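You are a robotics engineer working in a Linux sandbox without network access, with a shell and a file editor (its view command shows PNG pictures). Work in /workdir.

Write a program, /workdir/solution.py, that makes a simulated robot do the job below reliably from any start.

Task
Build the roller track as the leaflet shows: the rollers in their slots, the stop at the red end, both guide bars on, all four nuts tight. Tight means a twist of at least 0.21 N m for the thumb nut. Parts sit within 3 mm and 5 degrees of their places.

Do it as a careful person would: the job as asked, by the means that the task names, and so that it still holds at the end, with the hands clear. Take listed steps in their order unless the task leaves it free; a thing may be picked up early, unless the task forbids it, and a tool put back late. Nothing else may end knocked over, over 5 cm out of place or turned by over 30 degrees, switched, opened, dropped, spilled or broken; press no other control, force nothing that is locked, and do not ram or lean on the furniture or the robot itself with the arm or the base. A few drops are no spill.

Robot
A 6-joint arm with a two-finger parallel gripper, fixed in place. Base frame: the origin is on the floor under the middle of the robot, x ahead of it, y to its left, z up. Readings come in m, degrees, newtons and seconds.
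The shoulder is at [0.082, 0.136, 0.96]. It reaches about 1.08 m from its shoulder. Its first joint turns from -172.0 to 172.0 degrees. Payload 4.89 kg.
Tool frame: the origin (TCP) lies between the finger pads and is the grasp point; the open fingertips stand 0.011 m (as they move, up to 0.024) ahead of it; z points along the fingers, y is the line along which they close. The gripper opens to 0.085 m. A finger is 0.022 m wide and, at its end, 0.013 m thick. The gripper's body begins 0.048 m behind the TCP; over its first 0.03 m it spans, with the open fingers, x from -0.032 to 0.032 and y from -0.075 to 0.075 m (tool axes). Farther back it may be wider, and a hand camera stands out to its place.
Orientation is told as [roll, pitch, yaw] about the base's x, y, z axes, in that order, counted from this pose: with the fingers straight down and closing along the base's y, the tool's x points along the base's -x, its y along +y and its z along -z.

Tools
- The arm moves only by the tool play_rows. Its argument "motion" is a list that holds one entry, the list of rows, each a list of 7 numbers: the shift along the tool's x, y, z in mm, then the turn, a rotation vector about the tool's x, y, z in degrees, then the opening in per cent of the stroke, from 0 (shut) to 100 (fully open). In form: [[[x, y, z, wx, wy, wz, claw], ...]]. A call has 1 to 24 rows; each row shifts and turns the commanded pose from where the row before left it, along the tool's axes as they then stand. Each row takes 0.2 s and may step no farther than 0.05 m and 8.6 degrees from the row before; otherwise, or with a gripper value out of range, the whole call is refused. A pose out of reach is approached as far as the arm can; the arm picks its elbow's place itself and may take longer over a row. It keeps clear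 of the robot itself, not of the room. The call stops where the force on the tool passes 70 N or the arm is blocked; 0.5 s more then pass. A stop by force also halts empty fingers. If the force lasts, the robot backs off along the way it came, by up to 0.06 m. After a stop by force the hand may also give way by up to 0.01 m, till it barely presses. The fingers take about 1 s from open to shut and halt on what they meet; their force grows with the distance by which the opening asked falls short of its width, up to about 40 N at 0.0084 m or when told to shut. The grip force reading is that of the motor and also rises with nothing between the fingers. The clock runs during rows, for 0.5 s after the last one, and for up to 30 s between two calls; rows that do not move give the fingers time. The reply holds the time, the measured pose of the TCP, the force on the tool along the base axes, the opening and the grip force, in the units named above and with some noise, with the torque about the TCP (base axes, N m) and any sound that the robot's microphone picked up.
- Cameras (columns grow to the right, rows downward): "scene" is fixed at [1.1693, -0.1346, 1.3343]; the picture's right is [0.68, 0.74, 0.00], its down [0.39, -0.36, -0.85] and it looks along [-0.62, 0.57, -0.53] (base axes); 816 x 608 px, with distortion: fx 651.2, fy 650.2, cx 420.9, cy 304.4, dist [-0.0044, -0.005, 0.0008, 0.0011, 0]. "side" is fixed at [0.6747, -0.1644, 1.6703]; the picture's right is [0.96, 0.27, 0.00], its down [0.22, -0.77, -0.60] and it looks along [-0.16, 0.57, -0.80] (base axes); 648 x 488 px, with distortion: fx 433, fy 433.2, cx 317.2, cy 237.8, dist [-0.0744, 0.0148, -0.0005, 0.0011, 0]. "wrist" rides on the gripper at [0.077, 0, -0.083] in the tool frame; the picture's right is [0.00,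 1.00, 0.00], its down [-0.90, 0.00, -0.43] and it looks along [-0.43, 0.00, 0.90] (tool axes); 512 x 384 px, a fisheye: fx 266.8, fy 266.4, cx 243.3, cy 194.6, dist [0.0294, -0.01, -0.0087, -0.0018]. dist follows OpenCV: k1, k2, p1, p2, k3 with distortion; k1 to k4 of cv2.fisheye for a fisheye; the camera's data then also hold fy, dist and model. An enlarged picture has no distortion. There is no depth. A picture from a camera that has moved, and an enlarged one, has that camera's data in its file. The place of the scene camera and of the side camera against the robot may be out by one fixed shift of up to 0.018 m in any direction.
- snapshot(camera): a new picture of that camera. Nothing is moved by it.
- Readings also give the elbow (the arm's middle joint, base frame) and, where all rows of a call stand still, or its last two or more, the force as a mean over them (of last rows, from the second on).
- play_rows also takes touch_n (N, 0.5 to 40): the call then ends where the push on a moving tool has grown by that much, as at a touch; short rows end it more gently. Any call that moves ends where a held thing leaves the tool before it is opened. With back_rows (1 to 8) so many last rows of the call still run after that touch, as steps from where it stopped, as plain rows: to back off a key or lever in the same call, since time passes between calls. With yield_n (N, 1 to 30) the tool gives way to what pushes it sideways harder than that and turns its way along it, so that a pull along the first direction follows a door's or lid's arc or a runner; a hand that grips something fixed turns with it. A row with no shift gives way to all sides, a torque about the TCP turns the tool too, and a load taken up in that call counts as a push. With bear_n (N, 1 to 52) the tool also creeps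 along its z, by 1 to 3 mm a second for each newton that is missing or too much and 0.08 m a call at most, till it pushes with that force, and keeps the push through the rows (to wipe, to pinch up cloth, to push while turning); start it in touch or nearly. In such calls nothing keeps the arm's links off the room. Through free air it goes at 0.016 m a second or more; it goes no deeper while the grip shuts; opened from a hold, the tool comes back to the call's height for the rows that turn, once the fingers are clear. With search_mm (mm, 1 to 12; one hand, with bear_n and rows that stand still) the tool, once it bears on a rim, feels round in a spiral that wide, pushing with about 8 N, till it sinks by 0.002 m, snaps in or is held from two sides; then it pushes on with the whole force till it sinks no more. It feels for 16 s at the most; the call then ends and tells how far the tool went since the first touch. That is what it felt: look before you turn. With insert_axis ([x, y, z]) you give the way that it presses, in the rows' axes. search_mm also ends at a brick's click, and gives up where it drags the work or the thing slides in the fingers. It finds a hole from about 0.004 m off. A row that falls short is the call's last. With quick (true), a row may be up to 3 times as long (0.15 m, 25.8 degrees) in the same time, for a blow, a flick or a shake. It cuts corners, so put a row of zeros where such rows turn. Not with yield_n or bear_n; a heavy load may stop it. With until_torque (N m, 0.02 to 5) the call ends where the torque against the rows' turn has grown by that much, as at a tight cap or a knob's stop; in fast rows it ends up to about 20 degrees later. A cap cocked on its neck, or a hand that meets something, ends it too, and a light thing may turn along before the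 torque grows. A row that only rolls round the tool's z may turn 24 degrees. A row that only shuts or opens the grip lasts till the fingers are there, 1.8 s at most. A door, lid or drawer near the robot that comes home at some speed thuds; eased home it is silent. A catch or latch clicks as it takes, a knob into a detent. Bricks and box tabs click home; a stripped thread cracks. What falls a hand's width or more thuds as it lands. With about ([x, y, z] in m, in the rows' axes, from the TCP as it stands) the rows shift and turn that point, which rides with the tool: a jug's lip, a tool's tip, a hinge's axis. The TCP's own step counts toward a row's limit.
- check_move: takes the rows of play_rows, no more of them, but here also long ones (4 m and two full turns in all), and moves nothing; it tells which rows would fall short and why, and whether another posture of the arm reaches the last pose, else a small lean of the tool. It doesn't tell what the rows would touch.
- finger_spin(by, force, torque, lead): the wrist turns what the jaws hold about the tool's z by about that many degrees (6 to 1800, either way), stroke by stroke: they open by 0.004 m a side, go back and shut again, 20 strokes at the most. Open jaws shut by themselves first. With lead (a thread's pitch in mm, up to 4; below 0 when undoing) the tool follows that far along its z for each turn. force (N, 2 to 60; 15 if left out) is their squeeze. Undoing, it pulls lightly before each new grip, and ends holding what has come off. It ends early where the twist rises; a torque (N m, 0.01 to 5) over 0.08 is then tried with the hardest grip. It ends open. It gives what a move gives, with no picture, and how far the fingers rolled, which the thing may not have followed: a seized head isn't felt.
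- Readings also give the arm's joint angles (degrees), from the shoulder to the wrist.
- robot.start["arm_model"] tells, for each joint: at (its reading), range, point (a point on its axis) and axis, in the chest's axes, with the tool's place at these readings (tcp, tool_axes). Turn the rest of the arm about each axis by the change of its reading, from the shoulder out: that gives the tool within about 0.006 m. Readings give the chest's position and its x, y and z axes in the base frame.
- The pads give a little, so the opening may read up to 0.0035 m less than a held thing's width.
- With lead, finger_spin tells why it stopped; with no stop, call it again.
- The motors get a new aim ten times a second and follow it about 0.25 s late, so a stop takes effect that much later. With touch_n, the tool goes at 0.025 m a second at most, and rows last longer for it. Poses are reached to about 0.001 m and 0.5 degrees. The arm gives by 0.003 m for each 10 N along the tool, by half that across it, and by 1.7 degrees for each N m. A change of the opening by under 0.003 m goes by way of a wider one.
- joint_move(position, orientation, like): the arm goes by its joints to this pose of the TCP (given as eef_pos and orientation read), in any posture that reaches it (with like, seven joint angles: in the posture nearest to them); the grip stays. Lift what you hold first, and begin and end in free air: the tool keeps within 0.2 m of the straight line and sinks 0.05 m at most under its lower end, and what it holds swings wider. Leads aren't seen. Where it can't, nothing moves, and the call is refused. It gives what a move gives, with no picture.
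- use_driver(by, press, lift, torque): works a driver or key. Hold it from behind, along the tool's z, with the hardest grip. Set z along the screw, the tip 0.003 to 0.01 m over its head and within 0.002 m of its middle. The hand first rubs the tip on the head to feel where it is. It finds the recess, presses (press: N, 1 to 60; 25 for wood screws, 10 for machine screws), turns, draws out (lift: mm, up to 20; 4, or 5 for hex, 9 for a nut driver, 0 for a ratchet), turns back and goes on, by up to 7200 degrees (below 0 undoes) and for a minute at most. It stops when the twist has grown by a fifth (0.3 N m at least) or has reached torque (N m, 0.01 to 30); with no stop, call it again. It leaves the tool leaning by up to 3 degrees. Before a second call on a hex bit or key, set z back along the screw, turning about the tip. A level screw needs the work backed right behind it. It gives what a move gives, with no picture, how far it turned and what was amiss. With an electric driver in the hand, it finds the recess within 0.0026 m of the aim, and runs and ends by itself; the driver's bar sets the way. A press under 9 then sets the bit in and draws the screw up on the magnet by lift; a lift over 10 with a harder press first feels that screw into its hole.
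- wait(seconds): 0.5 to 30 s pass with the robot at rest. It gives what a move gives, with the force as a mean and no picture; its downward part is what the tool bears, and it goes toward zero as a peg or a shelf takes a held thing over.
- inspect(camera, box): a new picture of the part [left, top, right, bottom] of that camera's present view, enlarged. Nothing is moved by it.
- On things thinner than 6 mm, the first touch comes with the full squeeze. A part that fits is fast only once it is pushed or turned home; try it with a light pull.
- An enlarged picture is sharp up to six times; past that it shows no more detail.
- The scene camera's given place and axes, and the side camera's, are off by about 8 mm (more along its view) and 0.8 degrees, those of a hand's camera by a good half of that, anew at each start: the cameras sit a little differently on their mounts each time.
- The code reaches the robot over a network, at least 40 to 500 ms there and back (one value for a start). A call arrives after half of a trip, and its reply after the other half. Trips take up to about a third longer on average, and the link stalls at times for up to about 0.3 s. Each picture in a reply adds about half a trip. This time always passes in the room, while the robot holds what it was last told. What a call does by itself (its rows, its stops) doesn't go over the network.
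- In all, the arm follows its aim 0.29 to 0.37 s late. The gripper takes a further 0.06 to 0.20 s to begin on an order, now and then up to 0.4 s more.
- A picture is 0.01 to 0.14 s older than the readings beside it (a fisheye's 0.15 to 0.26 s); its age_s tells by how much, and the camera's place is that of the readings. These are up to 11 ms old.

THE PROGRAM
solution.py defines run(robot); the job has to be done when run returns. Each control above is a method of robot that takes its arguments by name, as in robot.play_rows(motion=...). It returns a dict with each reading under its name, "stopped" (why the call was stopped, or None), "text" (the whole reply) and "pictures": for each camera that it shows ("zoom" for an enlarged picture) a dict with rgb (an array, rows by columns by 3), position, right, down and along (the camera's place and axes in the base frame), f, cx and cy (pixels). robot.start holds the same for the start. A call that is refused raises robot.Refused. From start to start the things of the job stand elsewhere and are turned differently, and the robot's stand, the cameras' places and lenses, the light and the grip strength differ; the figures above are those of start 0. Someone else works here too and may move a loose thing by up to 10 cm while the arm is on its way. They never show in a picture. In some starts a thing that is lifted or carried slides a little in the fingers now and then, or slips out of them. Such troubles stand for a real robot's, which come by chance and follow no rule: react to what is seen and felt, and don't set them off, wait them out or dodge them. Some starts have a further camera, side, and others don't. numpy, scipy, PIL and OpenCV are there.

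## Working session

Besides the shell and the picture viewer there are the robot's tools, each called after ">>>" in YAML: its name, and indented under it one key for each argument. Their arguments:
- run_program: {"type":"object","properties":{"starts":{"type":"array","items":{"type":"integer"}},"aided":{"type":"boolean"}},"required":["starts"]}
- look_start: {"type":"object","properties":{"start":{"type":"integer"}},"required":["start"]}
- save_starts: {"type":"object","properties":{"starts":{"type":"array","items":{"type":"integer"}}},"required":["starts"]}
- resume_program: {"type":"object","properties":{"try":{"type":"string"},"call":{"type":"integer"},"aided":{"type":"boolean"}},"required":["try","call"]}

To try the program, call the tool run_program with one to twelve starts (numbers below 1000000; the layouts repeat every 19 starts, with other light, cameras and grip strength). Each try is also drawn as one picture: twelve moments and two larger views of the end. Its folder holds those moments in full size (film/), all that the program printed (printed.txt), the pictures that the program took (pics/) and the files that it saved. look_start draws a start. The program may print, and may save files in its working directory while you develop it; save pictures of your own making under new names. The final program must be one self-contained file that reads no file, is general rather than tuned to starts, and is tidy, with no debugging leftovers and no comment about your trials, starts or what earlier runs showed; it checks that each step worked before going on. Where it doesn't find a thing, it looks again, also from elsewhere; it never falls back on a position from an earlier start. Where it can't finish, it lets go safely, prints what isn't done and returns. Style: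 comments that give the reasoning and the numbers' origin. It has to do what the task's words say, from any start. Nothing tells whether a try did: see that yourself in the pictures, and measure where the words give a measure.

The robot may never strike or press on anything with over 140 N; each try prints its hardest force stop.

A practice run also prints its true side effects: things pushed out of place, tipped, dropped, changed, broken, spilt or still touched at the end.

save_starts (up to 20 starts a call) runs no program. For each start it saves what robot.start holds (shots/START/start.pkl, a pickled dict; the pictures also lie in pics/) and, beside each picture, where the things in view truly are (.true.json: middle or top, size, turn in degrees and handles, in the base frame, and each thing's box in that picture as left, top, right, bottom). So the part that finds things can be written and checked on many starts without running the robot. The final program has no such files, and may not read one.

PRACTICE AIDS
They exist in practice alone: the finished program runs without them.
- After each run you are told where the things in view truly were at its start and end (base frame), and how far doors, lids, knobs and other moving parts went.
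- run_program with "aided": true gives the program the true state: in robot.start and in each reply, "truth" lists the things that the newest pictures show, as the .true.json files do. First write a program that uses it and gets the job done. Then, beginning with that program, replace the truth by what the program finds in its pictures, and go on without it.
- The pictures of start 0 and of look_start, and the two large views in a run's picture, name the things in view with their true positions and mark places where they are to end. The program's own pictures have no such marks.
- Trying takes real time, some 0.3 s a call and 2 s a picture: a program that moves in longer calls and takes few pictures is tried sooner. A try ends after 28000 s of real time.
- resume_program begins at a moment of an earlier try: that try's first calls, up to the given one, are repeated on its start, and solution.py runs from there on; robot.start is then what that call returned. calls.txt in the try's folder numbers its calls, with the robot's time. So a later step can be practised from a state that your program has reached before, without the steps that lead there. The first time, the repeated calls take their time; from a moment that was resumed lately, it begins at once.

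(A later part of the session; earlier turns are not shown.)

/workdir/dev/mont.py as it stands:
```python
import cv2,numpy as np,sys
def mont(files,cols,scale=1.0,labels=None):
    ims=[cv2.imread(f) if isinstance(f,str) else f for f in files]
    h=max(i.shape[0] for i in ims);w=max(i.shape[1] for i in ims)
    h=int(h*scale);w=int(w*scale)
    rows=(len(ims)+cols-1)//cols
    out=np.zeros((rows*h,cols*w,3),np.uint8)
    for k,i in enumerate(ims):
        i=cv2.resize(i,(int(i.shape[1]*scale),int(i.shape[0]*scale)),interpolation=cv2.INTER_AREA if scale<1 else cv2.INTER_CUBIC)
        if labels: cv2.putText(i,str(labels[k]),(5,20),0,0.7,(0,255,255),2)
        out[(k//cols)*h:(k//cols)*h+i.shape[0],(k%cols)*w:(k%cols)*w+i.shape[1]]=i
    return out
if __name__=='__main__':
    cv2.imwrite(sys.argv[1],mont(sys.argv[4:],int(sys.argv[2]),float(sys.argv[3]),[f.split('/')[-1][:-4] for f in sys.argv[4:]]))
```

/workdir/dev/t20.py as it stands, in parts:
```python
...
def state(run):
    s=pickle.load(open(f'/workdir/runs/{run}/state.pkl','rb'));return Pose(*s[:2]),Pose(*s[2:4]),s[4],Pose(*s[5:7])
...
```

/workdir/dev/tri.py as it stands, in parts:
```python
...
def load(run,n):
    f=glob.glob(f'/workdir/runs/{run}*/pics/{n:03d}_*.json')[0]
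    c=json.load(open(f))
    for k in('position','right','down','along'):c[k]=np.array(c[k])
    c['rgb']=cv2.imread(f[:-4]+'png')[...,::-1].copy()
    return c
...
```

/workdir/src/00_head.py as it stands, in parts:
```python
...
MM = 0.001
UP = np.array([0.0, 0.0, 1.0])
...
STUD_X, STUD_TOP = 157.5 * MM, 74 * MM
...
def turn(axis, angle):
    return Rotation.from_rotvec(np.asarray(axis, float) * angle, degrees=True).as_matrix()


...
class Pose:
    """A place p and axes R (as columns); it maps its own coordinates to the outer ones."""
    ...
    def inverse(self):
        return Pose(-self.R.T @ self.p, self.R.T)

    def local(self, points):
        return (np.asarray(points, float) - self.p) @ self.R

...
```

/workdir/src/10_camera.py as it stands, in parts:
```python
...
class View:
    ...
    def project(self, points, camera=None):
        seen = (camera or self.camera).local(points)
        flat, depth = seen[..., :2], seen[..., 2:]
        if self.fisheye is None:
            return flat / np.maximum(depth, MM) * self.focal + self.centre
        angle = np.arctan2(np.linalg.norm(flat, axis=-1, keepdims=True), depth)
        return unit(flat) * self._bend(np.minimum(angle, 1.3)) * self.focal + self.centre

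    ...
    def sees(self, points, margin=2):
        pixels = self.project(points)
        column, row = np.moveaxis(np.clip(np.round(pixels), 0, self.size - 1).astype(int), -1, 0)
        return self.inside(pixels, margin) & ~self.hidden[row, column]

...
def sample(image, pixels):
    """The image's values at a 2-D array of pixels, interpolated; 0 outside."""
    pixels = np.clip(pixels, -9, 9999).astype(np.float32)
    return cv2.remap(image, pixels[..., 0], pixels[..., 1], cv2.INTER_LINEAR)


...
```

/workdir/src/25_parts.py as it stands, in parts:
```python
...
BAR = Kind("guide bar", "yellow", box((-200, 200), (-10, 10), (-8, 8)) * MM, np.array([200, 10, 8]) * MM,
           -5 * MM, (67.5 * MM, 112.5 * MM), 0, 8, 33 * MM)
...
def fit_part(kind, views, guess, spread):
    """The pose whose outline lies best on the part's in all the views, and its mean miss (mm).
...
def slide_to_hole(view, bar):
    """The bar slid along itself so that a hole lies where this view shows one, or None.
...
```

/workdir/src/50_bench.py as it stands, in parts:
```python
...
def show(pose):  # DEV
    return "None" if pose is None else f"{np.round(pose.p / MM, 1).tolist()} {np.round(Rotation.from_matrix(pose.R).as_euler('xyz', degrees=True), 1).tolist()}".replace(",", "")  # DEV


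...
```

```bash
cd /workdir && cat src/50_bench.py src/55_pick.py
```

```text
# ---------------------------------------------------------------------------- knowing the bench

CARRY_HEIGHT = 0.15  # of the TCP over the bench: a held part clears the nuts on their studs
LANE = np.array([[-0.3, -0.1], [0.45, 0.09]])  # over the frame, clear of the leaflet and the wall
# Place along the frame, height, yaw and lean: both ends from near by with the hand turned both
# ways give the frame's direction; the high and the leaned views give the camera's tilt.
CALIBRATION_VIEWS = [(0, 0.34, 0, 0), (0, 0.34, -90, -15), (-0.12, 0.18, -90, 0), (0.1, 0.18, -90, 0),
                     (0.1, 0.24, 0, -15), (-0.1, 0.24, 0, -15),
                     (-0.1, 0.18, 90, 0), (0.12, 0.18, 90, 0), (0, 0.34, 90, -15)]
# The spots that a survey looks at, and the hand's yaw there.
STATIONS = [(0.40, 0.0, -45), (0.30, 0.28, -15), (0.0, 0.2, 0), (-0.30, 0.28, 25), (-0.40, 0.0, 45), (0, -0.02, 0)]


def log(*words):  # DEV
    with open("log.txt", "a") as file:  # DEV
        print(*[np.round(w, 2) if isinstance(w, (float, np.ndarray)) else w for w in words], file=file)  # DEV


def show(pose):  # DEV
    return "None" if pose is None else f"{np.round(pose.p / MM, 1).tolist()} {np.round(Rotation.from_matrix(pose.R).as_euler('xyz', degrees=True), 1).tolist()}".replace(",", "")  # DEV


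@dataclass
class Load:
    kind: Kind
    held: Pose  # its pose in the tool's axes


class Explorer:
    """Moves the hand about the bench, and finds the frame, the parts and what is in the way."""

    def __init__(self, robot):
        self.robot, self.arm = robot, Arm(robot)
        self.frame = self.leaflet = self.bench_end = None
        self.views = []  # those of the last survey
        self.loose = {}  # for each kind, the rough poses of the parts not yet built in
        self.built = []  # (kind, place)
        self.bumps = NOWHERE  # where the fingers met something that was not seen
        self.load = None  # what is in the hand

    def place(self, x, y, z, yaw):
        return Pose(self.frame([x, y, z]), self.frame.R @ turn(UP, yaw))

    def aloft(self, pose):
        """The pose backed off along the fingers to the carrying height."""
        rise = max(0.0, self.frame.p[2] + CARRY_HEIGHT - pose.p[2])
        return self.arm.within_reach(pose.shifted(pose.R[:, 2] * rise / pose.R[2, 2]))

    def into_lane(self, pose):
        """The way from a pose to the lane."""
        x, y, z = self.frame.local(pose.p)
        way = [np.clip([x, y], *LANE)]
        if self.load is not None and self.load.kind is NUT:  # it could fall between the rollers
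            beyond = np.sign(x) * max(abs(way[0][0]), RAIL_HALF_LENGTH + 25 * MM)
            way = [(way[0][0], 0.125)] if y > 0 else [(beyond, y), (beyond, 0.125)]
        return [self.arm.within_reach(Pose(self.frame([*spot, z]), pose.R)) for spot in way]

    def travel(self, target):
        """Goes up, along the lane, where alone the hand turns, and down to the target."""
        start, end = self.aloft(self.arm.pose), self.aloft(target)
        turned = Rotation.from_matrix(start.R.T @ end.R).magnitude()
        nearby = np.linalg.norm(end.p - start.p) < 0.09 and turned < 0.3
        way = [] if nearby else self.into_lane(start) + self.into_lane(end)[::-1]
        self.arm.move(start, *way, end, target)

    def viewpoint(self, point, height, yaw, slant):
        """Whence the camera sees a point in the frame's axes; yaw 0 looks across the frame."""
        pose = self.arm.vantage(self.frame(point), height, heading(self.frame.R[:, 1]) + yaw, slant)
        return self.arm.within_reach(pose)

    def look_at(self, point, height, yaw, slant):
        self.travel(self.viewpoint(point, height, yaw, slant))
        return self.arm.picture()

    def search_frame(self):
        """Looks where the scene camera shows red and yellow, then all round."""
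        arm = self.arm
        picture = self.robot.start["pictures"]["scene"]
        scene = View(picture, np.median(picture["rgb"], axis=(0, 1)) / np.median(picture["rgb"]))
        points = scene.at_height(np.argwhere(scene.colours["red"] | scene.colours["yellow"])[:, ::-1],
                                 BENCH_HEIGHT) - arm.shoulder
        points = points[np.linalg.norm(points, axis=1) < 1.0]
        hint = heading(np.median(points, axis=0) if len(points) else arm.pose.p)
        for aside in (0, 25, -25, 50, -50, 75, -75):
            spot = np.array([*arm.shoulder[:2], BENCH_HEIGHT]) + 0.55 * level(hint + aside)
            pose = arm.vantage(spot, 0.42, hint + aside, slant=12)
            arm.move(arm.pose.raised(max(0.0, pose.p[2] - arm.pose.p[2])), pose)
            self.frame = spot_frame(arm.picture())
            if self.frame is not None:
                view = self.look_at([0, 0, 0], 0.34, 0, 10)
                self.frame = spot_frame(view)
            if self.frame is not None:
                bays = self.frame(box((-0.11, -0.06, 0.06, 0.11), (-0.04, 0.04), (0,)))
                tint = np.median(sample(view.rgb, view.project(bays)[None])[0], axis=0)
                arm.tint = tint / tint[1]
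                return
        raise Failure("the track's frame was not found")

    def feel_bench_height(self):
        """Touches the red cross piece, which the frame holds at a known height."""
        x, _, top = CROSS_PIECES[-1]
        self.arm.grip(0.0)
        above = Pose(self.frame([x, 0, top + 0.05]), tool_axes(heading(self.frame.R[:, 1])))
        self.travel(above)
        if not self.arm.feel(above.raised(-0.06), 3):
            raise Failure("the frame is not where it was seen")
        return self.arm.pose.p[2] - tip_reach(0.0) - top

    def find_frame(self):
        arm = self.arm
        for _ in range(3):
            self.search_frame()
            across, views = heading(self.frame.R[:, 1]), []
            for x, height, yaw, lean in CALIBRATION_VIEWS:
                arm.move(arm.vantage(self.frame([x, 0, 0]), height, across + yaw, 0, lean))
                self.robot.wait(seconds=0.5)  # the last joint creeps after a turn
                views.append(arm.close_up(arm.pose([0, 0, 0.5]), 170))
            bench = self.feel_bench_height()
            self.frame, arm.mount, agreement = calibrate(views, self.frame, bench)
            arm.grip(FULL_OPENING)
            log("frame", show(self.frame), "mount", show(arm.mount), agreement)  # DEV
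            import pickle  # DEV
            pickle.dump((self.frame.p, self.frame.R, arm.mount.p, arm.mount.R, arm.tint, arm.lens.p, arm.lens.R), open("state.pkl", "wb"))  # DEV
            if agreement > 0.45:
                return
            arm.mount = ORIGIN
        raise Failure("the frame could not be measured")

    def sightings(self, view, kind, closely=False):
        """The loose parts of a kind in a view: not drawn ones, built-in ones or the frame's own."""
        def taken_for(pose, place):  # a higher thing shows on the same ray
            aside = np.abs(place.local(on_ray(view, pose, place.p[2]).p)[:2])
            parallel = kind is NUT or abs(pose.R[:, 0] @ place.R[:, 0]) > 0.99
            return parallel and np.all(aside < kind.half[:2] + [0, 2 * MM])

        fixed = [place for other, place in self.built if other is kind]
        if kind is STOP:
            fixed.append(self.place(SLOT_X[-1], 0, SLOT_FLOOR / 2, 90))
        found = sight(view, kind, self.frame.p[2] + (20 * MM if kind is ROLLER else kind.half[2]))
        if kind is NUT and closely:  # a nut that has fallen over shows no ring
            for nut in fallen_nuts(view, self.frame.p[2] + kind.half[2]):
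                if not any(same_part(kind, nut, other) for other in found):
                    found.append(nut)
        found = [pose for pose in found if not any(taken_for(pose, place) for place in fixed)
                 and np.linalg.norm(pose.p - self.arm.shoulder) < 1.2]
        if self.leaflet is None:
            return found
        return [pose for pose in found
                if on_sheet(self.leaflet, view.camera.p, unit(pose.p - view.camera.p)[None]) < 0]

    def survey(self):
        """Looks over the whole bench for the loose parts and for what stands in the way."""
        self.arm.grip(FULL_OPENING)
        self.views = [self.look_at([x, y, 0], 0.36, yaw, 22) for x, y, yaw in STATIONS]
        self.leaflet = find_leaflet(self.views[1:4], self.frame)
        self.bench_end = find_bench_end(self.views[4], self.frame)
        self.bumps = NOWHERE
        for kind in (ROLLER, STOP, BAR, NUT):
            found = [(np.linalg.norm(pose.p - view.camera.p), pose)
                     for view in self.views for pose in self.sightings(view, kind)]
            self.loose[kind] = []
            for _, pose in sorted(found, key=lambda entry: entry[0]):  # the nearest view is best
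                if not any(same_part(kind, pose, other) for other in self.loose[kind]):
                    self.loose[kind].append(pose)
        log("survey", [len(v) for v in self.loose.values()], "end", self.bench_end, self.leaflet and show(self.frame.inverse() @ self.leaflet))  # DEV

    def close_search(self, kind):
        """Goes over the bench from near by, the middle first, and gives what may be such a part."""
        spots = box(np.arange(-0.44, 0.7, 0.22), (-0.1, 0.12, 0.32), (0,))
        for spot in sorted(spots, key=lambda spot: np.linalg.norm(spot - [0.1, 0.1, 0])):
            obstacles = self.fixtures()
            for height, yaw in itertools.product((0.26, 0.36), (0, -60, 60)):
                pose = self.viewpoint(spot, height, yaw, 10)
                if self.arm.reaches(pose) and clearance(pose.local(obstacles), FULL_OPENING) > 25 * MM:
                    self.arm.grip(FULL_OPENING)
                    self.travel(pose)
                    seen = self.sightings(self.arm.picture(), kind, closely=True)
                    yield from (part for part in seen if np.linalg.norm(part.p - self.frame(spot)) < 0.2)
                    break

    def candidates(self, kind, place):
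        """Where a part of this kind may lie: the known places, then what further looks show."""
        def rank(pose):  # what lies in the frame is in the way; the outer bar makes room
            x, y, _ = np.abs(self.frame.local(pose.p))
            if x < RAIL_HALF_LENGTH + 20 * MM and y < RAIL_Y + RAIL_HALF_WIDTH:
                return -1.0
            return -y if kind is BAR else np.linalg.norm(pose.p - place.p)

        for look in range(3):
            if look:
                self.survey()
            while self.loose[kind]:
                yield self.loose[kind].pop(int(np.argmin([rank(pose) for pose in self.loose[kind]])))
            if look:
                yield from self.close_search(kind)

    def fixtures(self):
        """Points on top of the frame and what is built in, and on the wall and the leaflet."""
        teeth, crosses = frame_boxes()
        points = [self.frame(grid(face[:2], face[2:4], face[4], 4 * MM)) for face in teeth + crosses]
        points += [self.frame(box((-STUD_X, STUD_X), (-RAIL_Y, RAIL_Y), (STUD_TOP,))), self.bumps]
        points += [top_of(*entry) for entry in self.built]
        wall = grid((0, 0.4), (-0.3, 0.6), self.bench_end - 12 * MM, 10 * MM)  # it is 15 mm behind
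        points.append(self.frame(wall[:, ::-1]))
        if self.leaflet is not None:
            points.append(self.leaflet(grid(*np.outer(LEAFLET_SIZE / 2, (-1, 1)), 0, 10 * MM)))
        return np.vstack(points)

    def obstacles(self, kind, part, view=None):
        """Points on top of all that stands round a part; with a view, also of the loose parts."""
        points = [self.fixtures()]
        if view is not None:
            known = np.zeros(view.hidden.shape, np.uint8)
            for other, pose in [(kind, part), *self.built]:
                view.paint(known, pose(other.body * 1.05))
            for other in (ROLLER, STOP, BAR):
                mask = ndimage.binary_erosion(view.colours[other.colour]) & ~widened(known, 4)
                pixels = np.argwhere(mask[::3, ::3])[:, ::-1] * 3
                middle = part.p[2] if kind is other is ROLLER else self.frame.p[2] + other.half[2]
                points.append(view.at_height(pixels, middle) + other.half[2] * UP)
            points += [nut(NUT.body * [3, 3, 1]) for nut in self.sightings(view, NUT)
                       if not same_part(NUT, nut, on_ray(view, part, nut.p[2]))]
        points = np.vstack(points)
        return points[np.linalg.norm(points[:, :2] - part.p[:2], axis=1) < 0.25]

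    def woodwork(self, part, view):
        """Points on top of what the wooden holders and the rack may fill round a part.

        They are up to 50 mm high, but not where any view shows the bare bench through a point.
        """
        if part.p[2] > self.frame.p[2] + 23 * MM:  # a roller in its holder has room enough
            return NOWHERE
        near, heights = np.arange(-0.12, 0.12, 5 * MM), np.arange(50, 10, -5) * MM
        points = [*part.p[:2], self.frame.p[2]] + box(near, near, heights)
        filled = shown_as("wood", points, [view]) & ~shown_as("bare", points, self.views)
        filled = filled.reshape(-1, len(heights))
        tops = points.reshape(len(filled), -1, 3)[np.arange(len(filled)), np.argmax(filled, axis=1)]
        return tops[filled.any(axis=1)]
# ---------------------------------------------------------------------------- picking up

class Picker(Explorer):
    """Picks up loose parts, and sets them down again."""

    def plan(self, kind, part, obstacles, wood=NOWHERE, roomy=1 * MM):
        """The plainest grasp that the arm reaches with room round the hand, or None.

        The wood may be lower than it seems, so it is only shunned as far as that is easy.
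        """
        best, least = None, np.inf
        for grasp in grasps(kind, part, self.frame.p[2]):
            if grasp.cost >= least:
                break
            if self.arm.reaches(grasp.tool) and self.arm.reaches(grasp.tool.nudged([0, 0, -55, 0, 0, 0])):
                gap, to_wood = (clearance(grasp.tool.local(points), grasp.opening) for points in (obstacles, wood))
                turned = Rotation.from_matrix(self.arm.pose.R.T @ grasp.tool.R).magnitude()
                cost = grasp.cost + max(0.0, 5 - gap / MM) + np.clip(1 - to_wood / MM, 0, 11) + 0.3 * turned
                cost += max(0.0, 2 - self.arm.posture(grasp.tool)[2] / 0.02)
                if gap > roomy and cost < least:
                    best, least = grasp, cost
        return best

    def locate(self, kind, rough):
        """Goes over a part; gives its kind as it lies, its pose and a picture, or None."""
        arm = self.arm
        for _ in range(3):
            grasp = self.plan(kind, rough, self.obstacles(kind, rough), roomy=-1.0)
            if grasp is None:
                return None
            self.travel(self.aloft(grasp.tool))
            arm.grip(60 * MM)
            view = arm.picture()
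            seen = self.sightings(view, kind)
            if not any(same_part(kind, pose, rough) for pose in seen):
                seen = self.sightings(view, kind, closely=True)
            found = min(seen, key=lambda pose: apart(kind, pose, rough), default=None)
            if found is None or apart(kind, found, rough) > 0.13:  # it may be 0.1 m from where it was
                return None
            if kind is BAR and same_part(kind, found, rough):  # one end is out of the picture
                found = found.shifted(found.local(rough.p)[0] * found.R[:, 0])
            rough, moved = found, apart(kind, found, rough) > 25 * MM
            if moved:
                continue
            # A second picture tells its height. There is most room over the frame, but from there
            # the rails hide what lies close beside them.
            beside = np.abs(self.frame.local(found.p)[:2]) - [RAIL_HALF_LENGTH, RAIL_Y + RAIL_HALF_WIDTH]
            side = np.sign(arm.pose.local(self.frame.p)[1]) * (-1 if 0 < beside.max() < 45 * MM else 1)
            arm.move(arm.within_reach(arm.pose.nudged([0, 70 * side, 0, 0, 0, 0])))
            lying, part = study(kind, [view, arm.picture()], found, self.frame.p[2])
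            log("locate", kind.name, lying is kind, show(self.frame.inverse() @ found), show(part and self.frame.inverse() @ part))  # DEV
            if part is None or any(np.linalg.norm(part.p - place.p) < 8 * MM for _, place in self.built):
                return None
            return lying, lying is BAR and slide_to_hole(view, part) or part, view
        return None

    def pick(self, kind, part, view):
        """Picks up a part, or makes room round it; says if the hand holds it."""
        arm, obstacles, wood = self.arm, self.obstacles(kind, part, view), self.woodwork(part, view)
        grasp = self.plan(kind, part, obstacles, wood)
        if grasp is None:
            self.drag(kind, part, obstacles, wood)
            return False
        # It may have been moved meanwhile, and a near picture is more exact.
        arm.grip(grasp.opening)
        self.travel(grasp.tool.nudged([0, 0, -55, 0, 0, 0]))
        near = measure(kind, [view, self.close_up(kind, part)], part, [3, 3, 0.5, 0.01, 0.5, 3])
        log("near", show(near and self.frame.inverse() @ near), "grasp", show(part.inverse() @ grasp.tool), grasp.opening / MM)  # DEV
        if near is None or apart(kind, near, part) > 6 * MM:
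            return False
        tool = near @ part.inverse() @ grasp.tool
        if self.take(kind, tool, grasp.opening):
            self.load = Load(kind, squared(kind, arm.pose.inverse() @ near))
            # A part weighs a few newtons; what resists far more is not loose, or has slipped out.
            if not arm.feel(arm.pose.nudged([0, 0, -6, 0, 0, 0]), 15):
                arm.back_off(50 * MM)
                log("lifted", show(self.load.held), arm.width / MM, arm.reply["finger_force"], arm.force)  # DEV
                return True
            log("STUCK", arm.reply["stopped"], arm.force)  # DEV
        self.load = None
        arm.grip(grasp.opening)
        arm.move(tool.nudged([0, 0, -55, 0, 0, 0]), stride=15 * MM)
        return False

    def fetch(self, kind, place):
        """Gets a part of this kind into the hand, the right way up."""
        for rough in self.candidates(kind, place):
            for _ in range(8):
                located = self.locate(kind, rough)
                if located is None:
                    break
                lying, rough, view = located
                if not self.pick(lying, rough, view):
                    continue
                self.loose[kind] = [pose for pose in self.loose[kind] if not same_part(kind, pose, rough)]
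                # Only on the bench is a nut sure to have stood level.
                on_bench = rough.p[2] < self.frame.p[2] + kind.half[2] + MM
                if lying is kind and (kind is not NUT or upright(rough) and on_bench):
                    return
                rough = self.set_down()
        raise Failure(f"no loose {kind.name} was found that could be picked up")

    def close_up(self, kind, part):
        return self.arm.close_up(part([0, 0, kind.half[2]]), 45) if kind is NUT else \
            self.arm.close_up(self.arm.pose([0.02, 0, 0.05]), 180)

    def take(self, kind, tool, opening):
        """Lowers the fingers round a part and shuts them; says if they hold it."""
        arm = self.arm
        arm.settle(tool.nudged([0, 0, -35, 0, 0, 0]), 0.6 * MM)
        touched = arm.feel(tool, 4)
        short = -tool.local(arm.pose.p)[2]
        log("take: miss", tool.local(arm.pose.p) / MM, arm.force, arm.reply["stopped"] and "touched")  # DEV
        if short > 3.5 * MM:
            sides = box((-5 * MM, 5 * MM), (-1, 1), (tip_reach(opening),))
            sides[:, 1] *= (opening + FINGER_THICKNESS) / 2
            self.bumps = np.vstack([self.bumps, arm.pose(sides)])
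            return False
        arm.settle(tool.nudged([0, 0, -max(0.0, short / MM + 0.5) * touched, 0, 0, 0]), 0.6 * MM)
        arm.grip(0.0)
        if not self.holds(kind):  # DEV
            log("empty", arm.width / MM)  # DEV
        return self.holds(kind)

    def holds(self, kind):
        """The pads give, so the opening reads up to 3.5 mm less than the part is wide."""
        return -5.5 * MM < self.arm.width - 2 * kind.half[1] < 2 * MM

    def release(self):
        self.arm.grip(2 * self.load.kind.half[1] + 6 * MM)
        self.load = None
        self.arm.back_off(60 * MM)

    def landing(self):
        """The nearest bare spot to set the load down: its pose there, and the tool's."""
        kind, held = self.load.kind, self.load.held
        body, attitudes = kind.body, [np.eye(3)]
        if kind is NUT:
            body = np.vstack([KNOB, COLLAR])
            attitudes = [FINGERS_DOWN @ turn((0, 1, 0), righting_pitch(held.R[:, 2])[0]) @ held.R]
        elif kind is TIPPED[BAR]:  # past the 39 degrees at which it tips over
            attitudes = [turn((1, 0, 0), roll) for roll in (-48, 48)]
        margin = np.outer(kind.half[:2] + [8 * MM, 24 * MM], (-1, 1))  # for the fingers
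        footprint, fixtures = grid(*margin, 0, 6 * MM), self.fixtures()
        spots = self.frame(grid((-0.4, 0.4), (0.14, 0.3), 0, 15 * MM))
        for spot in sorted(spots, key=lambda spot: np.linalg.norm(spot - self.arm.pose.p)):
            for yaw, attitude in itertools.product((0, 180, 90, 270), attitudes):
                rest = Pose(spot, self.frame.R @ turn(UP, yaw))
                part = Pose(spot, rest.R @ attitude)
                tool = part.raised(spot[2] - part(body)[:, 2].min()) @ held.inverse()
                if (self.arm.reaches(tool) and shown_as("bare", rest(footprint), self.views).all()
                        and clearance(tool.local(fixtures), 2 * kind.half[1] + 10 * MM) > 15 * MM):
                    return rest.raised(kind.half[2]), tool
        raise Failure(f"there is no room to set a {kind.name} down")

    def set_down(self):
        """Lays the load on the bench so that it comes to rest upright; gives where."""
        rest, tool = self.landing()
        log("SET DOWN", show(self.frame.inverse() @ rest), show(self.frame.inverse() @ tool))  # DEV
        self.travel(tool.raised(0.02))
        self.arm.feel(tool.raised(-0.01), 3)
        self.arm.move(self.arm.pose.raised(2 * MM))  # the lower finger sinks as it opens
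        self.release()
        return rest

    def drag(self, kind, part, obstacles, wood):
        """Slides a part that has no room for the fingers into the open, by pressing on its top."""
        arm, top = self.arm, top_of(kind, part)
        ways = [level(heading(part.R[:, 1]) + angle) for angle in range(0, 360, 30 if kind is NUT else 180)]
        tall = obstacles[obstacles[:, 2] > top[:, 2].max() + 10 * MM]
        for distance, way in itertools.product(np.arange(10, 61, 5) * MM, ways):
            # The pads give before the part follows; a roller soon rolls out from under them.
            shift = way * (18 * MM if kind is ROLLER else distance + 8 * MM)
            gaps = np.abs(part.shifted(shift).local(tall)[:, :2]) - kind.half[:2]
            grasp = self.plan(kind, part.shifted(way * distance), np.vstack([obstacles, wood]), roomy=4 * MM)
            if grasp is None or gaps.max(axis=1).min(initial=1.0) < 5 * MM:
                continue
            # The shut fingers are narrowest along the tool's x.
            for aside, yaw in itertools.product((0, 4 * MM, 8 * MM), (0, 180)):
                tool = Pose([*part.p[:2], top[:, 2].max() + tip_reach(0.0)] + aside * way,
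                            tool_axes(heading(way) + yaw))
                if arm.reaches(tool.raised(0.03)) and clearance(tool.local(obstacles), 0.0) > 2 * MM:
                    arm.grip(0.0)
                    self.travel(tool.raised(0.05))
                    arm.settle(tool.raised(0.035), 0.6 * MM)
                    if arm.feel(tool.raised(-9 * MM), 3):
                        arm.play(arm.steps([arm.pose.shifted(shift)], 4 * MM), bear_n=8)
                    log("drag", shift @ self.frame.R / MM, (arm.pose.p - tool.p) @ self.frame.R / MM, arm.force, arm.reply["text"][:300])  # DEV
                    arm.move(arm.pose.raised(0.05), stride=15 * MM)
                    return
```

```bash
cd /workdir && cat src/60_job.py; cat build.sh dev/p_resume.py dev/lg.sh dev/sub.py dev/t20.py dev/t40.py
```

```text
# ---------------------------------------------------------------------------- the job

NUT_OPENING = 2 * NUT.half[1] + 10 * MM
NUT_TOP = BAR_TOP + 2 * NUT.half[2]  # when it is screwed down
# The twists (N m) to reach in successive strokes. The task asks for 0.21, and the reading's noise
# may add 0.1. The pads slip at about 0.4, and a stroke in which they do only tightens the nut more.
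TWISTS = (0.45, 0.4, 0.35, 0.32)


class Job(Picker):
    """Builds the parts in, in the leaflet's order."""

    def tool_for(self, place):
        """The tool pose that puts the held part in its place, the way round that has most room."""
        kind, held = self.load.kind, self.load.held
        obstacles = self.obstacles(kind, place)

        def cost(tool):
            gap = clearance(tool.local(obstacles), 2 * kind.half[1] + 6 * MM)
            turned = Rotation.from_matrix(self.arm.pose.R.T @ tool.R).magnitude()
            return turned * kind.half[0] / 0.05 - min(gap / MM, 3) + 99 * (not self.arm.reaches(tool))

        return min((place.nudged([0, 0, 0, 0, 0, yaw]) @ held.inverse()
                    for yaw in range(0, 360, 15 if kind is NUT else 180)), key=cost)

    def measure_load(self):
        """Measures the held part anew, since it may have slid."""
        kind, held = self.load.kind, self.load.held
        if not self.holds(kind):
            raise Mishap("it has left the fingers")
        view = self.close_up(kind, self.arm.pose @ held)
        part = measure(kind, [view], view.tool @ held, [4, 0.5, 2, 0.01 if kind is ROLLER else 0.5, 6, 0.5])
        log("in hand", show(part and view.tool.inverse() @ part), self.arm.width / MM)  # DEV
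        if kind is NUT and (part is None or np.linalg.norm(view.tool.local(part.p) - held.p) > 1.6 * MM):
            raise Mishap("it has slid, and its ring does not tell which way")
        if part is not None:
            self.load.held = view.tool.inverse() @ part

    def seat(self, place):
        """Lowers the held part into its place, and lets go."""
        arm, kind = self.arm, self.load.kind
        # It is measured where nothing of its own colour lies behind it.
        aside = -unit(place.p - self.frame.p) * [1, 1, 0] * (0.06 if kind in (STOP, BAR) else 0.0)
        above = 0.03 if kind is NUT else 0.06
        for miss in ((0, 0), (0, 0), (2.2, 0), (-2.2, 0)):
            self.travel(self.tool_for(place).shifted(aside + above * UP))
            self.measure_load()
            tool = self.tool_for(place.nudged([*miss, 0, 0, 0, 0]))
            arm.move(tool.raised(above), tool.raised(kind.entry), stride=15 * MM)
            arm.settle(tool.raised(kind.entry))
            arm.feel(tool.raised(-3 * MM), 5)
            log("seat", (arm.pose.p - tool.p) @ self.frame.R / MM, arm.force, np.array(arm.reply["ft_torque"]), arm.reply["stopped"] and "touched")  # DEV
            enough = tool.p[2] + (1.5 if kind is NUT else 4) * MM  # a rim would hold it 7 mm higher
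            if kind is NUT and arm.pose.p[2] > enough:  # the bore has only 1 mm of play
                arm.search(3.5 * MM)
                log("search", (arm.pose.p - tool.p) @ self.frame.R / MM, arm.force, arm.reply["stopped"])  # DEV
            elif arm.pose.p[2] > enough:  # it may only be rubbing on a chamfer
                arm.feel(tool, 10)
                log("search", (arm.pose.p - tool.p) @ self.frame.R / MM, arm.force, arm.reply["stopped"])  # DEV
            if arm.pose.p[2] < enough:
                return self.release()
            arm.move(arm.pose.raised(kind.entry), stride=15 * MM)
        raise Mishap("it does not go into its place")

    def shows(self, view, kind, place):
        """Whether this view shows such a part in this place."""
        if kind is NUT:
            nut = slide_to_ring(view, place)
            log("shows nut", show(nut and place.inverse() @ nut))  # DEV
            return nut is not None and np.linalg.norm(nut.p - place.p) < 4 * MM
        cover = ndimage.binary_erosion(view.cover(place(kind.body)), iterations=2) & ~view.hidden
        filled = ndimage.binary_fill_holes(view.colours[kind.colour])[cover]
        log("shows", kind.name, len(filled), float(filled.mean()))  # DEV
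        return len(filled) > 100 and filled.mean() > 0.75

    def sits(self, kind, place):
        """Whether the part just let go lies properly."""
        view = self.close_up(kind, place)
        if kind is not ROLLER:
            return self.shows(view, kind, place)
        # An end that rests on a rail tilts a roller by 4 degrees and lifts it by 6 mm.
        roller, _ = fit_part(kind, [view], place, [3, 3, 6, 0.01, 4, 3])
        log("sits roller", show(roller and place.inverse() @ roller))  # DEV
        return (roller is not None and np.all(np.abs(place.local(roller.p)) < [6 * MM, 3 * MM, 6 * MM])
                and np.linalg.norm(swing(roller.R[:, 0], place.R[:, 0])) < 3)

    def over_stud(self, place, tips, yaw):
        """The tool upright round a nut, its tips at this height; yaw 0 shuts along the frame."""
        x, y, _ = self.frame.local(place.p)
        point = self.frame([x, y, tips + tip_reach(2 * NUT.half[1])])
        tools = [Pose(point, tool_axes(heading(self.frame.R[:, 1]) + yaw + half)) for half in (0, 180)]
        return min(tools, key=lambda tool: abs(self.arm.posture(tool)[1]))

    def come_down(self, place):
        """Lowers the open fingers deep round the nut on a stud; gives the tool's pose there.

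        A stroke from there keeps to the quarter turn in which the fingers clear the stop.
        """
        yaw = 45 * np.sign(self.frame.local(place.p)[1]) + STROKE / 2
        tool = self.over_stud(place, BAR_TOP + 3 * MM, yaw)
        self.arm.grip(NUT_OPENING)
        self.travel(tool.raised(0.03))
        self.arm.feel(tool, 4)
        if self.arm.pose.p[2] - tool.p[2] > 3 * MM:
            raise Mishap("the fingers do not go round it")
        return tool

    def run_down(self, tool):
        """Spins a nut down until it meets the bar; that takes six turns."""
        self.arm.settle(tool)
        for _ in range(7 * 360 // STROKE):
            if self.arm.spin(NUT_OPENING, 0.15):
                break
            log("spin", (self.arm.pose.p - tool.p) @ self.frame.R / MM, self.true_nut(tool))  # DEV

    def true_nut(self, place):  # DEV
        return [(t["centre"][2], t["yaw"]) for t in self.arm.reply.get("truth", []) if t["name"] == "thumb nut" and np.linalg.norm(t["centre"] - place.p) < 0.03]  # DEV

    def turn_tight(self, tool):
        """Turns a nut on slowly; says if the twist was reached."""
        arm, tight = self.arm, False
        for twist in TWISTS:
            arm.settle(tool)
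            arm.grip(0.0)
            if not self.holds(NUT):
                raise Mishap("it is not on its stud")
            tight = arm.turn_until(48, twist)
            log("turn", twist, tight, wrap(split(tool.R)[0] - split(arm.pose.R)[0]), arm.reply["finger_force"], self.true_nut(tool))  # DEV
            arm.play([[0, 0, 0, 0, 0, 2]] * 6)  # the hand springs back a little at the stop
            arm.grip(NUT_OPENING)
            if tight:
                break
        arm.back_off(30 * MM)
        return tight

    def nut_top(self, place):
        """How high the top of a nut is, by touch."""
        tool = self.over_stud(place, NUT_TOP, 0)
        self.arm.grip(0.0)
        self.travel(tool.raised(0.02))
        self.arm.feel(tool.raised(-3 * MM), 3)
        top = self.frame.local(self.arm.pose.p)[2] - tip_reach(0.0)
        self.arm.back_off(30 * MM)
        log("nut top", top / MM, self.true_nut(place))  # DEV
        return top

    def tighten(self, place):
        """A nut is tight only if it also lies on the bar: a jammed one resists just as well."""
        log("START", self.true_nut(place))  # DEV
        for _ in range(5):
            tool = self.come_down(place)
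            self.run_down(tool)
            if self.turn_tight(tool) and abs(self.nut_top(place) - NUT_TOP) < 1 * MM:
                return
        raise Failure("a thumb nut does not go tight")

    def empty_hand(self):
        arm = self.arm
        arm.play([np.zeros(6)] * 3)
        if self.load is not None and arm.width > 5 * MM:
            kind = self.load.kind
            self.loose.get(kind, []).append(self.set_down())
        self.load = None
        arm.grip(max(arm.width + 6 * MM, arm.claw / 100 * FULL_OPENING))
        arm.move(self.aloft(arm.pose), stride=15 * MM)

    def build_in(self, kind, place):
        set_on = place.raised(THREAD_START - BAR_TOP) if kind is NUT else place
        seated = False
        for attempt in range(8):
            try:
                if attempt:
                    self.empty_hand()
                    self.survey()  # wherever the part is now, it has to be found again
                if not (seated and kind is NUT and self.nut_top(place) > NUT_TOP - 2 * MM):
                    seated = False
                    self.fetch(kind, place)
                    self.seat(set_on)
                    seated = True
                    if not self.sits(kind, set_on):
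                        raise Mishap("it does not sit in its place")
                if kind is NUT:
                    self.tighten(place)
                log("BUILT", kind.name, self.arm.reply["time_s"])  # DEV
                return self.built.append((kind, place))
            except Mishap as mishap:
                log("MISHAP", str(mishap)[:50], show(self.frame.inverse() @ self.arm.pose), self.arm.width / MM, self.arm.reply["time_s"])  # DEV
                print(f"Beginning again with a {kind.name}: {mishap}")
        raise Failure(f"a {kind.name} could not be built in")

    def look_over(self):
        """Looks at all that is built in, and strikes off what is no longer in its place."""
        self.arm.grip(FULL_OPENING)
        views = [self.look_at([x, 0, BAR_TOP], 0.24, 0, 14) for x in (-0.135, 0, 0.135)]
        self.built = [(kind, place) for kind, place in self.built if self.shows(
            min(views, key=lambda view: np.linalg.norm(view.camera.p - place.p)), kind, place)]

    def steps(self):
        """The parts and their places, in the leaflet's order."""
        # Each four rollers go in from the middle outward, so none is carried over the others.
        axle = SLOT_FLOOR + 4 * MM
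        steps = [(ROLLER, self.place(x, 0, axle, 90)) for x in (*SLOT_X[3::-1], *SLOT_X[4:8])]
        steps += [(STOP, self.place(SLOT_X[8], 0, STOP_TOP - STOP.half[2], 90))]
        steps += [(BAR, self.place(0, y, BAR_TOP - BAR.half[2], 0)) for y in (-RAIL_Y, RAIL_Y)]
        return steps + [(NUT, self.place(x, y, NUT_TOP - NUT.half[2], 0))
                        for x in (STUD_X, -STUD_X) for y in (RAIL_Y, -RAIL_Y)]

    def build(self):
        self.find_frame()
        self.survey()
        steps = self.steps()
        for _ in range(3):  # the rollers and the stop are looked over before the bars lock them in
            for step in steps[:9]:
                if step not in self.built:
                    self.build_in(*step)
            self.look_over()
            if len(self.built) == 9:
                break
        else:
            raise Failure("the parts do not stay in their slots")
        for step in steps[9:]:
            self.build_in(*step)
        self.look_over()
        if len(self.built) < len(steps):
            raise Failure("the last look does not show every part in its place")

    def give_up(self, reason):
        missing = [kind.name for kind in [ROLLER] * 8 + [STOP] + [BAR] * 2 + [NUT] * 4]
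        for kind, _ in self.built:
            missing.remove(kind.name)
        print(f"Not finished: {reason}. Still to be built in: {', '.join(missing)}.")
        log("FAILED", reason)  # DEV
        if self.frame is not None:
            with suppress(Failure, Mishap, self.robot.Refused):
                self.empty_hand()


def run(robot):
    job = Job(robot)
    try:
        job.build()
    except (Failure, Mishap, robot.Refused) as reason:
        job.give_up(reason)
#!/bin/bash
# usage: build.sh [final] [probe.py]  -> solution.py
cd /workdir
python3 - "$@" <<'P'
import glob,sys
args=sys.argv[1:];final='final' in args;args=[a for a in args if a!='final']
parts=[open(f).read().strip('\n') for f in sorted(glob.glob('src/*.py'))+args]
s='\n\n\n'.join(parts)+'\n'
if final:
    s=''.join(l for l in s.splitlines(True) if not l.rstrip().endswith('# DEV'))
    while '\n\n\n\n' in s: s=s.replace('\n\n\n\n','\n\n\n')
open('solution.py','w').write(s)
P
python3 -m py_compile solution.py
def resumed(robot, run, count, claw=100.0):
    import pickle
    s = pickle.load(open(f"/workdir/runs/{run}/state.pkl", "rb"))
    first = pickle.load(open(f"/workdir/shots/{int(run.split('start')[1]) % 19}/start.pkl", "rb"))
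    class Wrapped:
        start = first
        def __getattr__(self, name): return getattr(robot, name)
    job = Job(Wrapped())
    arm = job.arm
    arm._note(robot.start); arm.claw = claw
    job.frame, arm.mount, arm.tint, arm.lens = Pose(*s[:2]), Pose(*s[2:4]), s[4], Pose(*s[5:7])
    arm.rim = View(robot.snapshot(camera="wrist")["pictures"]["wrist"])
    job.bench_end = -0.54
    places = job.steps()
    job.built = places[:count]
    job.places = places
    pickle.dump(s, open("state.pkl", "wb"))
    return job


def true_near(job, name, point, radius=0.05):
    reply = job.robot.snapshot(camera="wrist")
    return [(np.round(job.frame.local(t["centre"]) / MM).tolist(), t["yaw"], t["tilt"]) for t in reply.get("truth", [])
            if t["name"] == name and np.linalg.norm(np.array(t["centre"]) - point) < radius]
#!/bin/bash
# digest of the logs: only what is unusual
for d in "$@"; do python3 - $d <<'P'
import sys,re
L=open(sys.argv[1]+'/log.txt').read().split('\n');n=1;out=[];past=[];ff=0
def nums(s): return [float(x) for x in re.findall(r'-?\d+\.?\d*(?:e[-+]\d+)?',s)]
lift=None;trials=0
for l in L:
    w=l.split(' ')[0];v=nums(l);add=lambda t=l:out.append(f'#{n} '+t)
    if w=='BUILT': n+=1
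    elif w=='START': y0=v[1] if v else None;turns=[]
    elif w=='turn': turns.append('%d'%v[1]);ff=v[2]
    elif w=='nut':
        past.append('%.1f/%s/%s'%(v[0],'+'.join(turns),'%d'%((y0-v[2])%360) if y0 is not None and len(v)>2 else '?'))
    elif w=='sits':
        if 'None' in l or abs(v[2])>3.8 or abs(v[4])>2.2 or abs(v[0])>3.5: add()
    elif w=='shows':
        if 'None' in l or ('nut' not in l and v[-1]<.88) or ('nut' in l and max(map(abs,v[:2]))>2): add()
    elif w=='lifted': lift=v
    elif w=='in':
        if 'None' in l or abs(v[0]-lift[0])>2 or abs(v[2]-lift[2])>2.8 or abs(v[4]-lift[4])>2.5: add(l+' was '+str(lift[:5]))
    elif w in('seat','search'):
        if abs(v[2])>2 or w=='search': add(w+' '+str(v[:3]))
    elif w=='take:':
        if 'touched' in l: add('take '+str(v[:3]))
    elif l.startswith('  trial'): trials+=1
    elif w in('locate','near'):
        if 'None' in l or 'False' in l or (trials>1 and w=='locate' and 0): add(l+f' t{trials}')
        trials=0
    elif w=='frame': out.append('agree %.2f'%v[-1])
    elif w=='survey': add(l[:20])
    elif w in('drag','empty'): add(l[:50])
    elif w.isupper(): add()
print('==',sys.argv[1],'built',n-1,'top/turns/past',*past,'grip',ff)
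print(' | '.join(re.sub(r' +',' ',o).replace(',','')[:150] for o in out[:50]))
P
done
def sub(p,a,b):
    p='/workdir/src/'+p
    s=open(p).read();assert s.count(a)==1,(p,a,s.count(a));open(p,'w').write(s.replace(a,b))
def between(p,a,b,new):
    p='/workdir/src/'+p
    s=open(p).read();assert s.count(a)==1,(p,a,s.count(a));i=s.index(a);j=s.index(b,i) if b else len(s);open(p,'w').write(s[:i]+new+s[j:])
from off import *
import pickle,sys
def state(run):
    s=pickle.load(open(f'/workdir/runs/{run}/state.pkl','rb'));return Pose(*s[:2]),Pose(*s[2:4]),s[4],Pose(*s[5:7])
def load(run,pat,opening=0.085):
    f,m,t,lens=state(run);V=views(run,pat)
    for v in V: v.camera=v.stated@m;v.tint=np.float32(t);v.tool=v.stated@lens.inverse();v.opening=opening
    return V
def bgr(v,k=1.3): return np.clip(v.rgb[...,::-1]*k,0,255).astype(np.uint8)
def dots(im,px,col=(0,255,0),r=1):
    for p in px: cv2.circle(im,(int(np.clip(p[0],-99,999)+.5),int(np.clip(p[1],-99,999)+.5)),r,col,-1)
    return im
if __name__=='__main__':
    run=sys.argv[1];f,m,t,lens=state(run);Z=load(run,'*zoom');ims=[]
    for v in Z[:6]:
        im=dots(bgr(v),v.project(f(frame_edges(v,f)[0])),(0,0,255));ims.append(dots(im,match_edges(v,f,1.5*MM)[1]))
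    ims+=[bgr(v) for v in Z[6:8]]
    cv2.imwrite('../view/a.png',mont(ims,4,0.85))
from t20 import *
import re,time,solution as S
S.log=lambda *a:None
class Fake: pass
def offline(run):
    r=Fake();r.start=pickle.load(open(f"/workdir/shots/{int(run.split('start')[1])%19}/start.pkl","rb"))
    job=Job(r);job.frame,job.arm.mount,job.arm.tint,job.arm.lens=state(run);job.bench_end=-0.54
    W=load(run,'*wrist',0.06)
    for v in W[3:9]: v.opening=0.085
    job.views=W[3:9];job.leaflet=find_leaflet(job.views[1:4],job.frame)
    return job,W[9:]
if __name__=='__main__':
  ims=[]
  for run in sys.argv[1:]:
    job,W=offline(run);K={'roller':ROLLER,'end stop':STOP,'guide bar':BAR,'thumb nut':NUT};steps=job.steps();n=0
    for l in open(f'../runs/{run}/log.txt'):
        if l.startswith('BUILT'): n+=1
        m=re.match(r'locate (.*) True \[.*?\] \[.*?\] \[(.*?)\] \[(.*?)\]',l)
        if not m: continue
        kind=K[m[1]];part=job.frame@Pose(np.array(m[2].split(),float)*MM,Rotation.from_euler('xyz',np.array(m[3].split(),float),degrees=True).as_matrix())
        job.built=steps[:n]
        i=next((i for i,v in enumerate(W) if np.linalg.norm((v.tool.p-part.p)[:2])<0.14 and v.tool.p[2]<0.9),None)
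        if i is None: continue
        v=W[i];W=W[i+2:];job.arm.pose=v.tool
        t0=time.time();ob=job.obstacles(kind,part,v);wood=job.woodwork(part,v)
        a=job.plan(kind,part,ob);t1=time.time();b=job.plan(kind,part,ob,wood);t2=time.time()
        if a is None: continue
        ga,gb=[clearance(g.tool.local(wood),g.opening)/MM for g in (a,b)]
        if ga<2: print(run,v.name,kind.name,m[2],len(wood),'%.1f %.1fs'%(t1-t0,t2-t1),'gap %.1f -> %.1f'%(ga,gb),'same' if a.cost==b.cost else show(part.inverse()@b.tool)+' %d'%(b.opening/MM))
        if ga<2 and a.cost!=b.cost and len(ims)<12: ims.append(dots(bgr(v),v.project(wood[::2]),r=0))
  if ims: cv2.imwrite('../view/a.png',mont(ims,4,0.7))
```

```bash
cd /workdir && cat dev/off.py dev/t31.py; grep -n "guide bar\|near None\|trial" runs/035_start30/log.txt | sed -n 1,80p | tail -40; ls runs/035_start30/pics | grep -E "^(4[6-9]|5[01])" | grep png
```

```text
import sys,glob,json,importlib
sys.path.insert(0,'/workdir');sys.path.insert(0,'/workdir/dev')
import solution as S
from solution import *
from mont import mont
np.set_printoptions(precision=4,suppress=True,linewidth=160)
def pic(f):
    c=json.load(open(f[:-4]+'.json' if f.endswith('.png') else f));c['rgb']=cv2.imread(f.rsplit('.',1)[0]+'.png')[...,::-1].copy();return c
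def views(d,pat='*'):
    out=[]
    for f in sorted(glob.glob(glob.glob('/workdir/runs/'+d)[0]+'/pics/'+pat+'.json')):
        v=View(pic(f));v.name=f.split('/')[-1][:-5];out.append(v)
    return out
from t20 import *
import solution as S
S.log=lambda *a:print(*a)
def outl(im,v,kind,p,col=(0,0,255)):
    c=v.cover(p(kind.body));e=c&~ndimage.binary_erosion(c);im[e]=col;return im
if __name__=='__main__':
  run='025_start2';f,m,t,lens=state(run)
  ims=[]
  rough=Pose(f([-0.2191,-0.0272,0.02]),f.R@turn(UP,95.3))
  V=load(run,'06[79]_wrist',0.06)
  k,p=study(ROLLER,V,rough,f.p[2])
  for v in V: ims.append(dots(outl(bgr(v),v,k,p),outline_points(v,k,p),r=0))
  for v in load(run,'073_zoom',0.037): ims.append(dots(outl(bgr(v),v,k,p),outline_points(v,k,p),r=0))
  for v in load(run,'087_zoom',0.0242):
    g=v.tool@Pose([0.0405,0,0.0177],FINGERS_DOWN)
    q=measure(ROLLER,[v],g,[4,.5,2,.01,6,.5]);print(show(v.tool.inverse()@q))
    ims.append(dots(outl(bgr(v),v,k,g),outline_points(v,k,g),r=0))
  cv2.imwrite('../view/a.png',mont(ims,2,1.3))
3:  trial True 0.01 0.19
12:  trial True 0.01 0.19
18:  trial True 0.01 0.15
27:  trial True 0.01 0.17
36:  trial True 0.01 0.33
43:  trial True 0.01 0.29
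52:  trial True 0.01 0.32
61:  trial True 0.01 0.37
62:  trial True 0.02 0.37
63:  trial True 0.04 0.37
72:  trial True 0.01 0.43
73:  trial True 0.02 0.44
74:  trial True 0.04 0.44
83:  trial True 0.01 0.71
84:  trial True 0.02 0.71
85:  trial True 0.04 inf
94:  trial True 0.0 0.09
112:  trial True 0.0 0.17
113:locate guide bar True [-28.7 223.3 8.0] [0.0 0.0 0.4] [-29.2 223.0 8.0] [0.0 0.0 0.4]
119:shows guide bar 13311 1.0
120:BUILT guide bar 737.6
121:  trial True 0.0 0.29
122:locate guide bar True [-70.2 169.9 8.0] [0.0 0.0 -1.0] [-71.0 169.8 8.0] [0.0 0.0 -1.0]
123:near None grasp [-67.5 -0.0 18.4] [180.0 0.0 180.0] 32.0
124:  trial True 0.0 0.27
125:locate guide bar True [-70.0 169.5 8.0] [0.0 0.0 -1.1] [-71.1 169.6 8.0] [0.0 0.0 -1.0]
126:near None grasp [-67.5 0.0 18.4] [180.0 0.0 180.0] 32.0
127:  trial True 0.0 0.28
128:locate guide bar True [-69.8 169.5 8.0] [0.0 0.0 -1.0] [-70.8 169.5 8.0] [0.0 0.0 -1.0]
129:near None grasp [-67.5 -0.0 18.4] [180.0 0.0 180.0] 32.0
130:  trial True 0.0 0.26
131:locate guide bar True [-69.9 169.7 8.0] [0.0 0.0 -1.0] [-70.7 169.7 8.0] [0.0 0.0 -1.0]
132:near None grasp [-67.5 0.0 18.4] [180.0 0.0 180.0] 32.0
133:  trial True 0.0 0.27
134:locate guide bar True [-69.9 169.6 8.0] [0.0 0.0 -1.0] [-70.3 169.6 8.0] [0.0 0.0 -1.0]
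140:shows guide bar 12833 1.0
141:BUILT guide bar 833.5
466:shows guide bar 6011 0.89
467:shows guide bar 6491 0.91
463_zoom.png
471_zoom.png
474_wrist.png
477_wrist.png
480_zoom.png
483_wrist.png
485_wrist.png
488_zoom.png
491_wrist.png
493_wrist.png
496_zoom.png
499_wrist.png
501_wrist.png
505_zoom.png
508_wrist.png
510_wrist.png
513_zoom.png
```

```bash
cd /workdir && python3 dev/mont.py view/a.png 4 0.7 runs/035_start30/pics/{474_wrist,477_wrist,480_zoom,488_zoom,496_zoom,505_zoom,513_zoom}.png; echo
```

```text
(no output)
```

View /workdir/view/a.png

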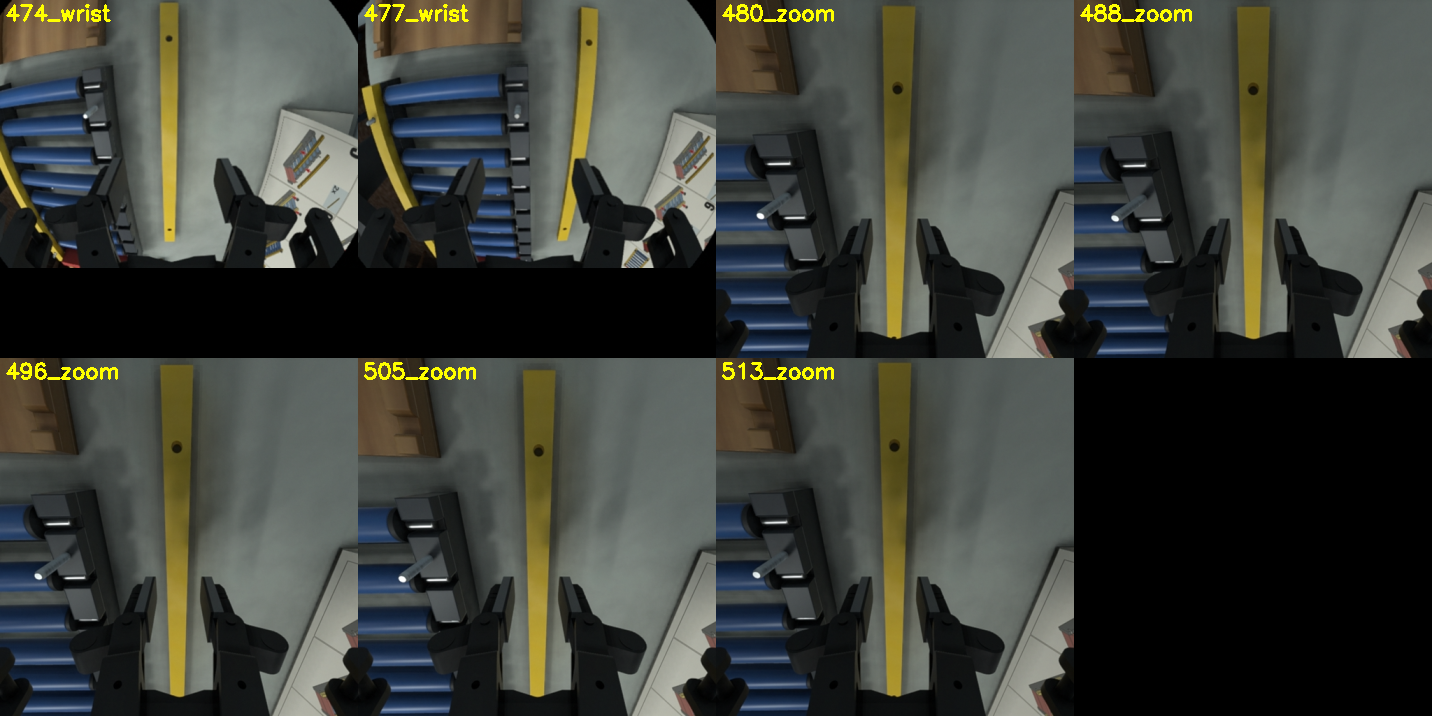

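```bash
cd /workdir/dev && cat > t42.py <<'P'
from t31 import *
S.log=lambda *a:None
run='035_start30';f,m,t,lens=state(run)
ims=[]
for w,z in (('474','480'),('483','488'),('491','496'),('499','505'),('508','513')):
    v=load(run,w+'_wrist',0.06)[0];zz=load(run,z+'_zoom',0.032)[0]
    g=Pose(f([-0.071,0.1698,0.008]),f.R@turn(UP,-1))
    part,mis=fit_part(BAR,[v,zz],g,[3,3,.5,.01,.5,3])
    print(z,show(part and f.inverse()@part),mis,show(slide_to_hole(zz,part or g)))
    bar=part or g;view=zz
    nearest = np.sign(bar.local(view.camera.p)[0]) * STUD_X
    xs, ys = np.meshgrid(nearest + np.arange(-30, 30, 0.25) * MM, np.arange(-7, 7.1, 0.25) * MM)
    points = bar(np.dstack([xs, ys, np.full_like(xs, BAR.half[2])]))
    pixels, seen = view.project(points), view.sees(points)
    colour = sample(view.balanced, pixels)
    yellow = colour[..., 1] - colour[..., 2]
    ims.append(np.vstack([np.clip(colour[...,::-1]*1.5,0,255).astype(np.uint8),np.dstack([np.clip(yellow*3,0,255)]*3).astype(np.uint8),np.dstack([(yellow<0.6*np.median(yellow))*255]*3).astype(np.uint8)]))
cv2.imwrite('../view/a.png',cv2.resize(np.hstack(ims),None,fx=1.2,fy=1.2))
P
python3 t42.py
```

```text
480 [-69.4 169.8 8.0] [-0.0 0.1 -1.0] 0.16648488288605284 None
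488 [-69.7 169.5 7.9] [0.0 0.1 -1.0] 0.08588073632981527 None
496 [-69.8 169.5 7.7] [0.0 -0.0 -1.0] 0.18326845093705751 None
505 [-69.6 169.7 7.9] [-0.0 0.1 -1.0] 0.2116616377922838 None
513 [-69.8 169.7 7.8] [-0.0 0.1 -1.1] 0.264226397845067 [349.9 575.5 747.9] [-0.0 0.1 -46.0]
```

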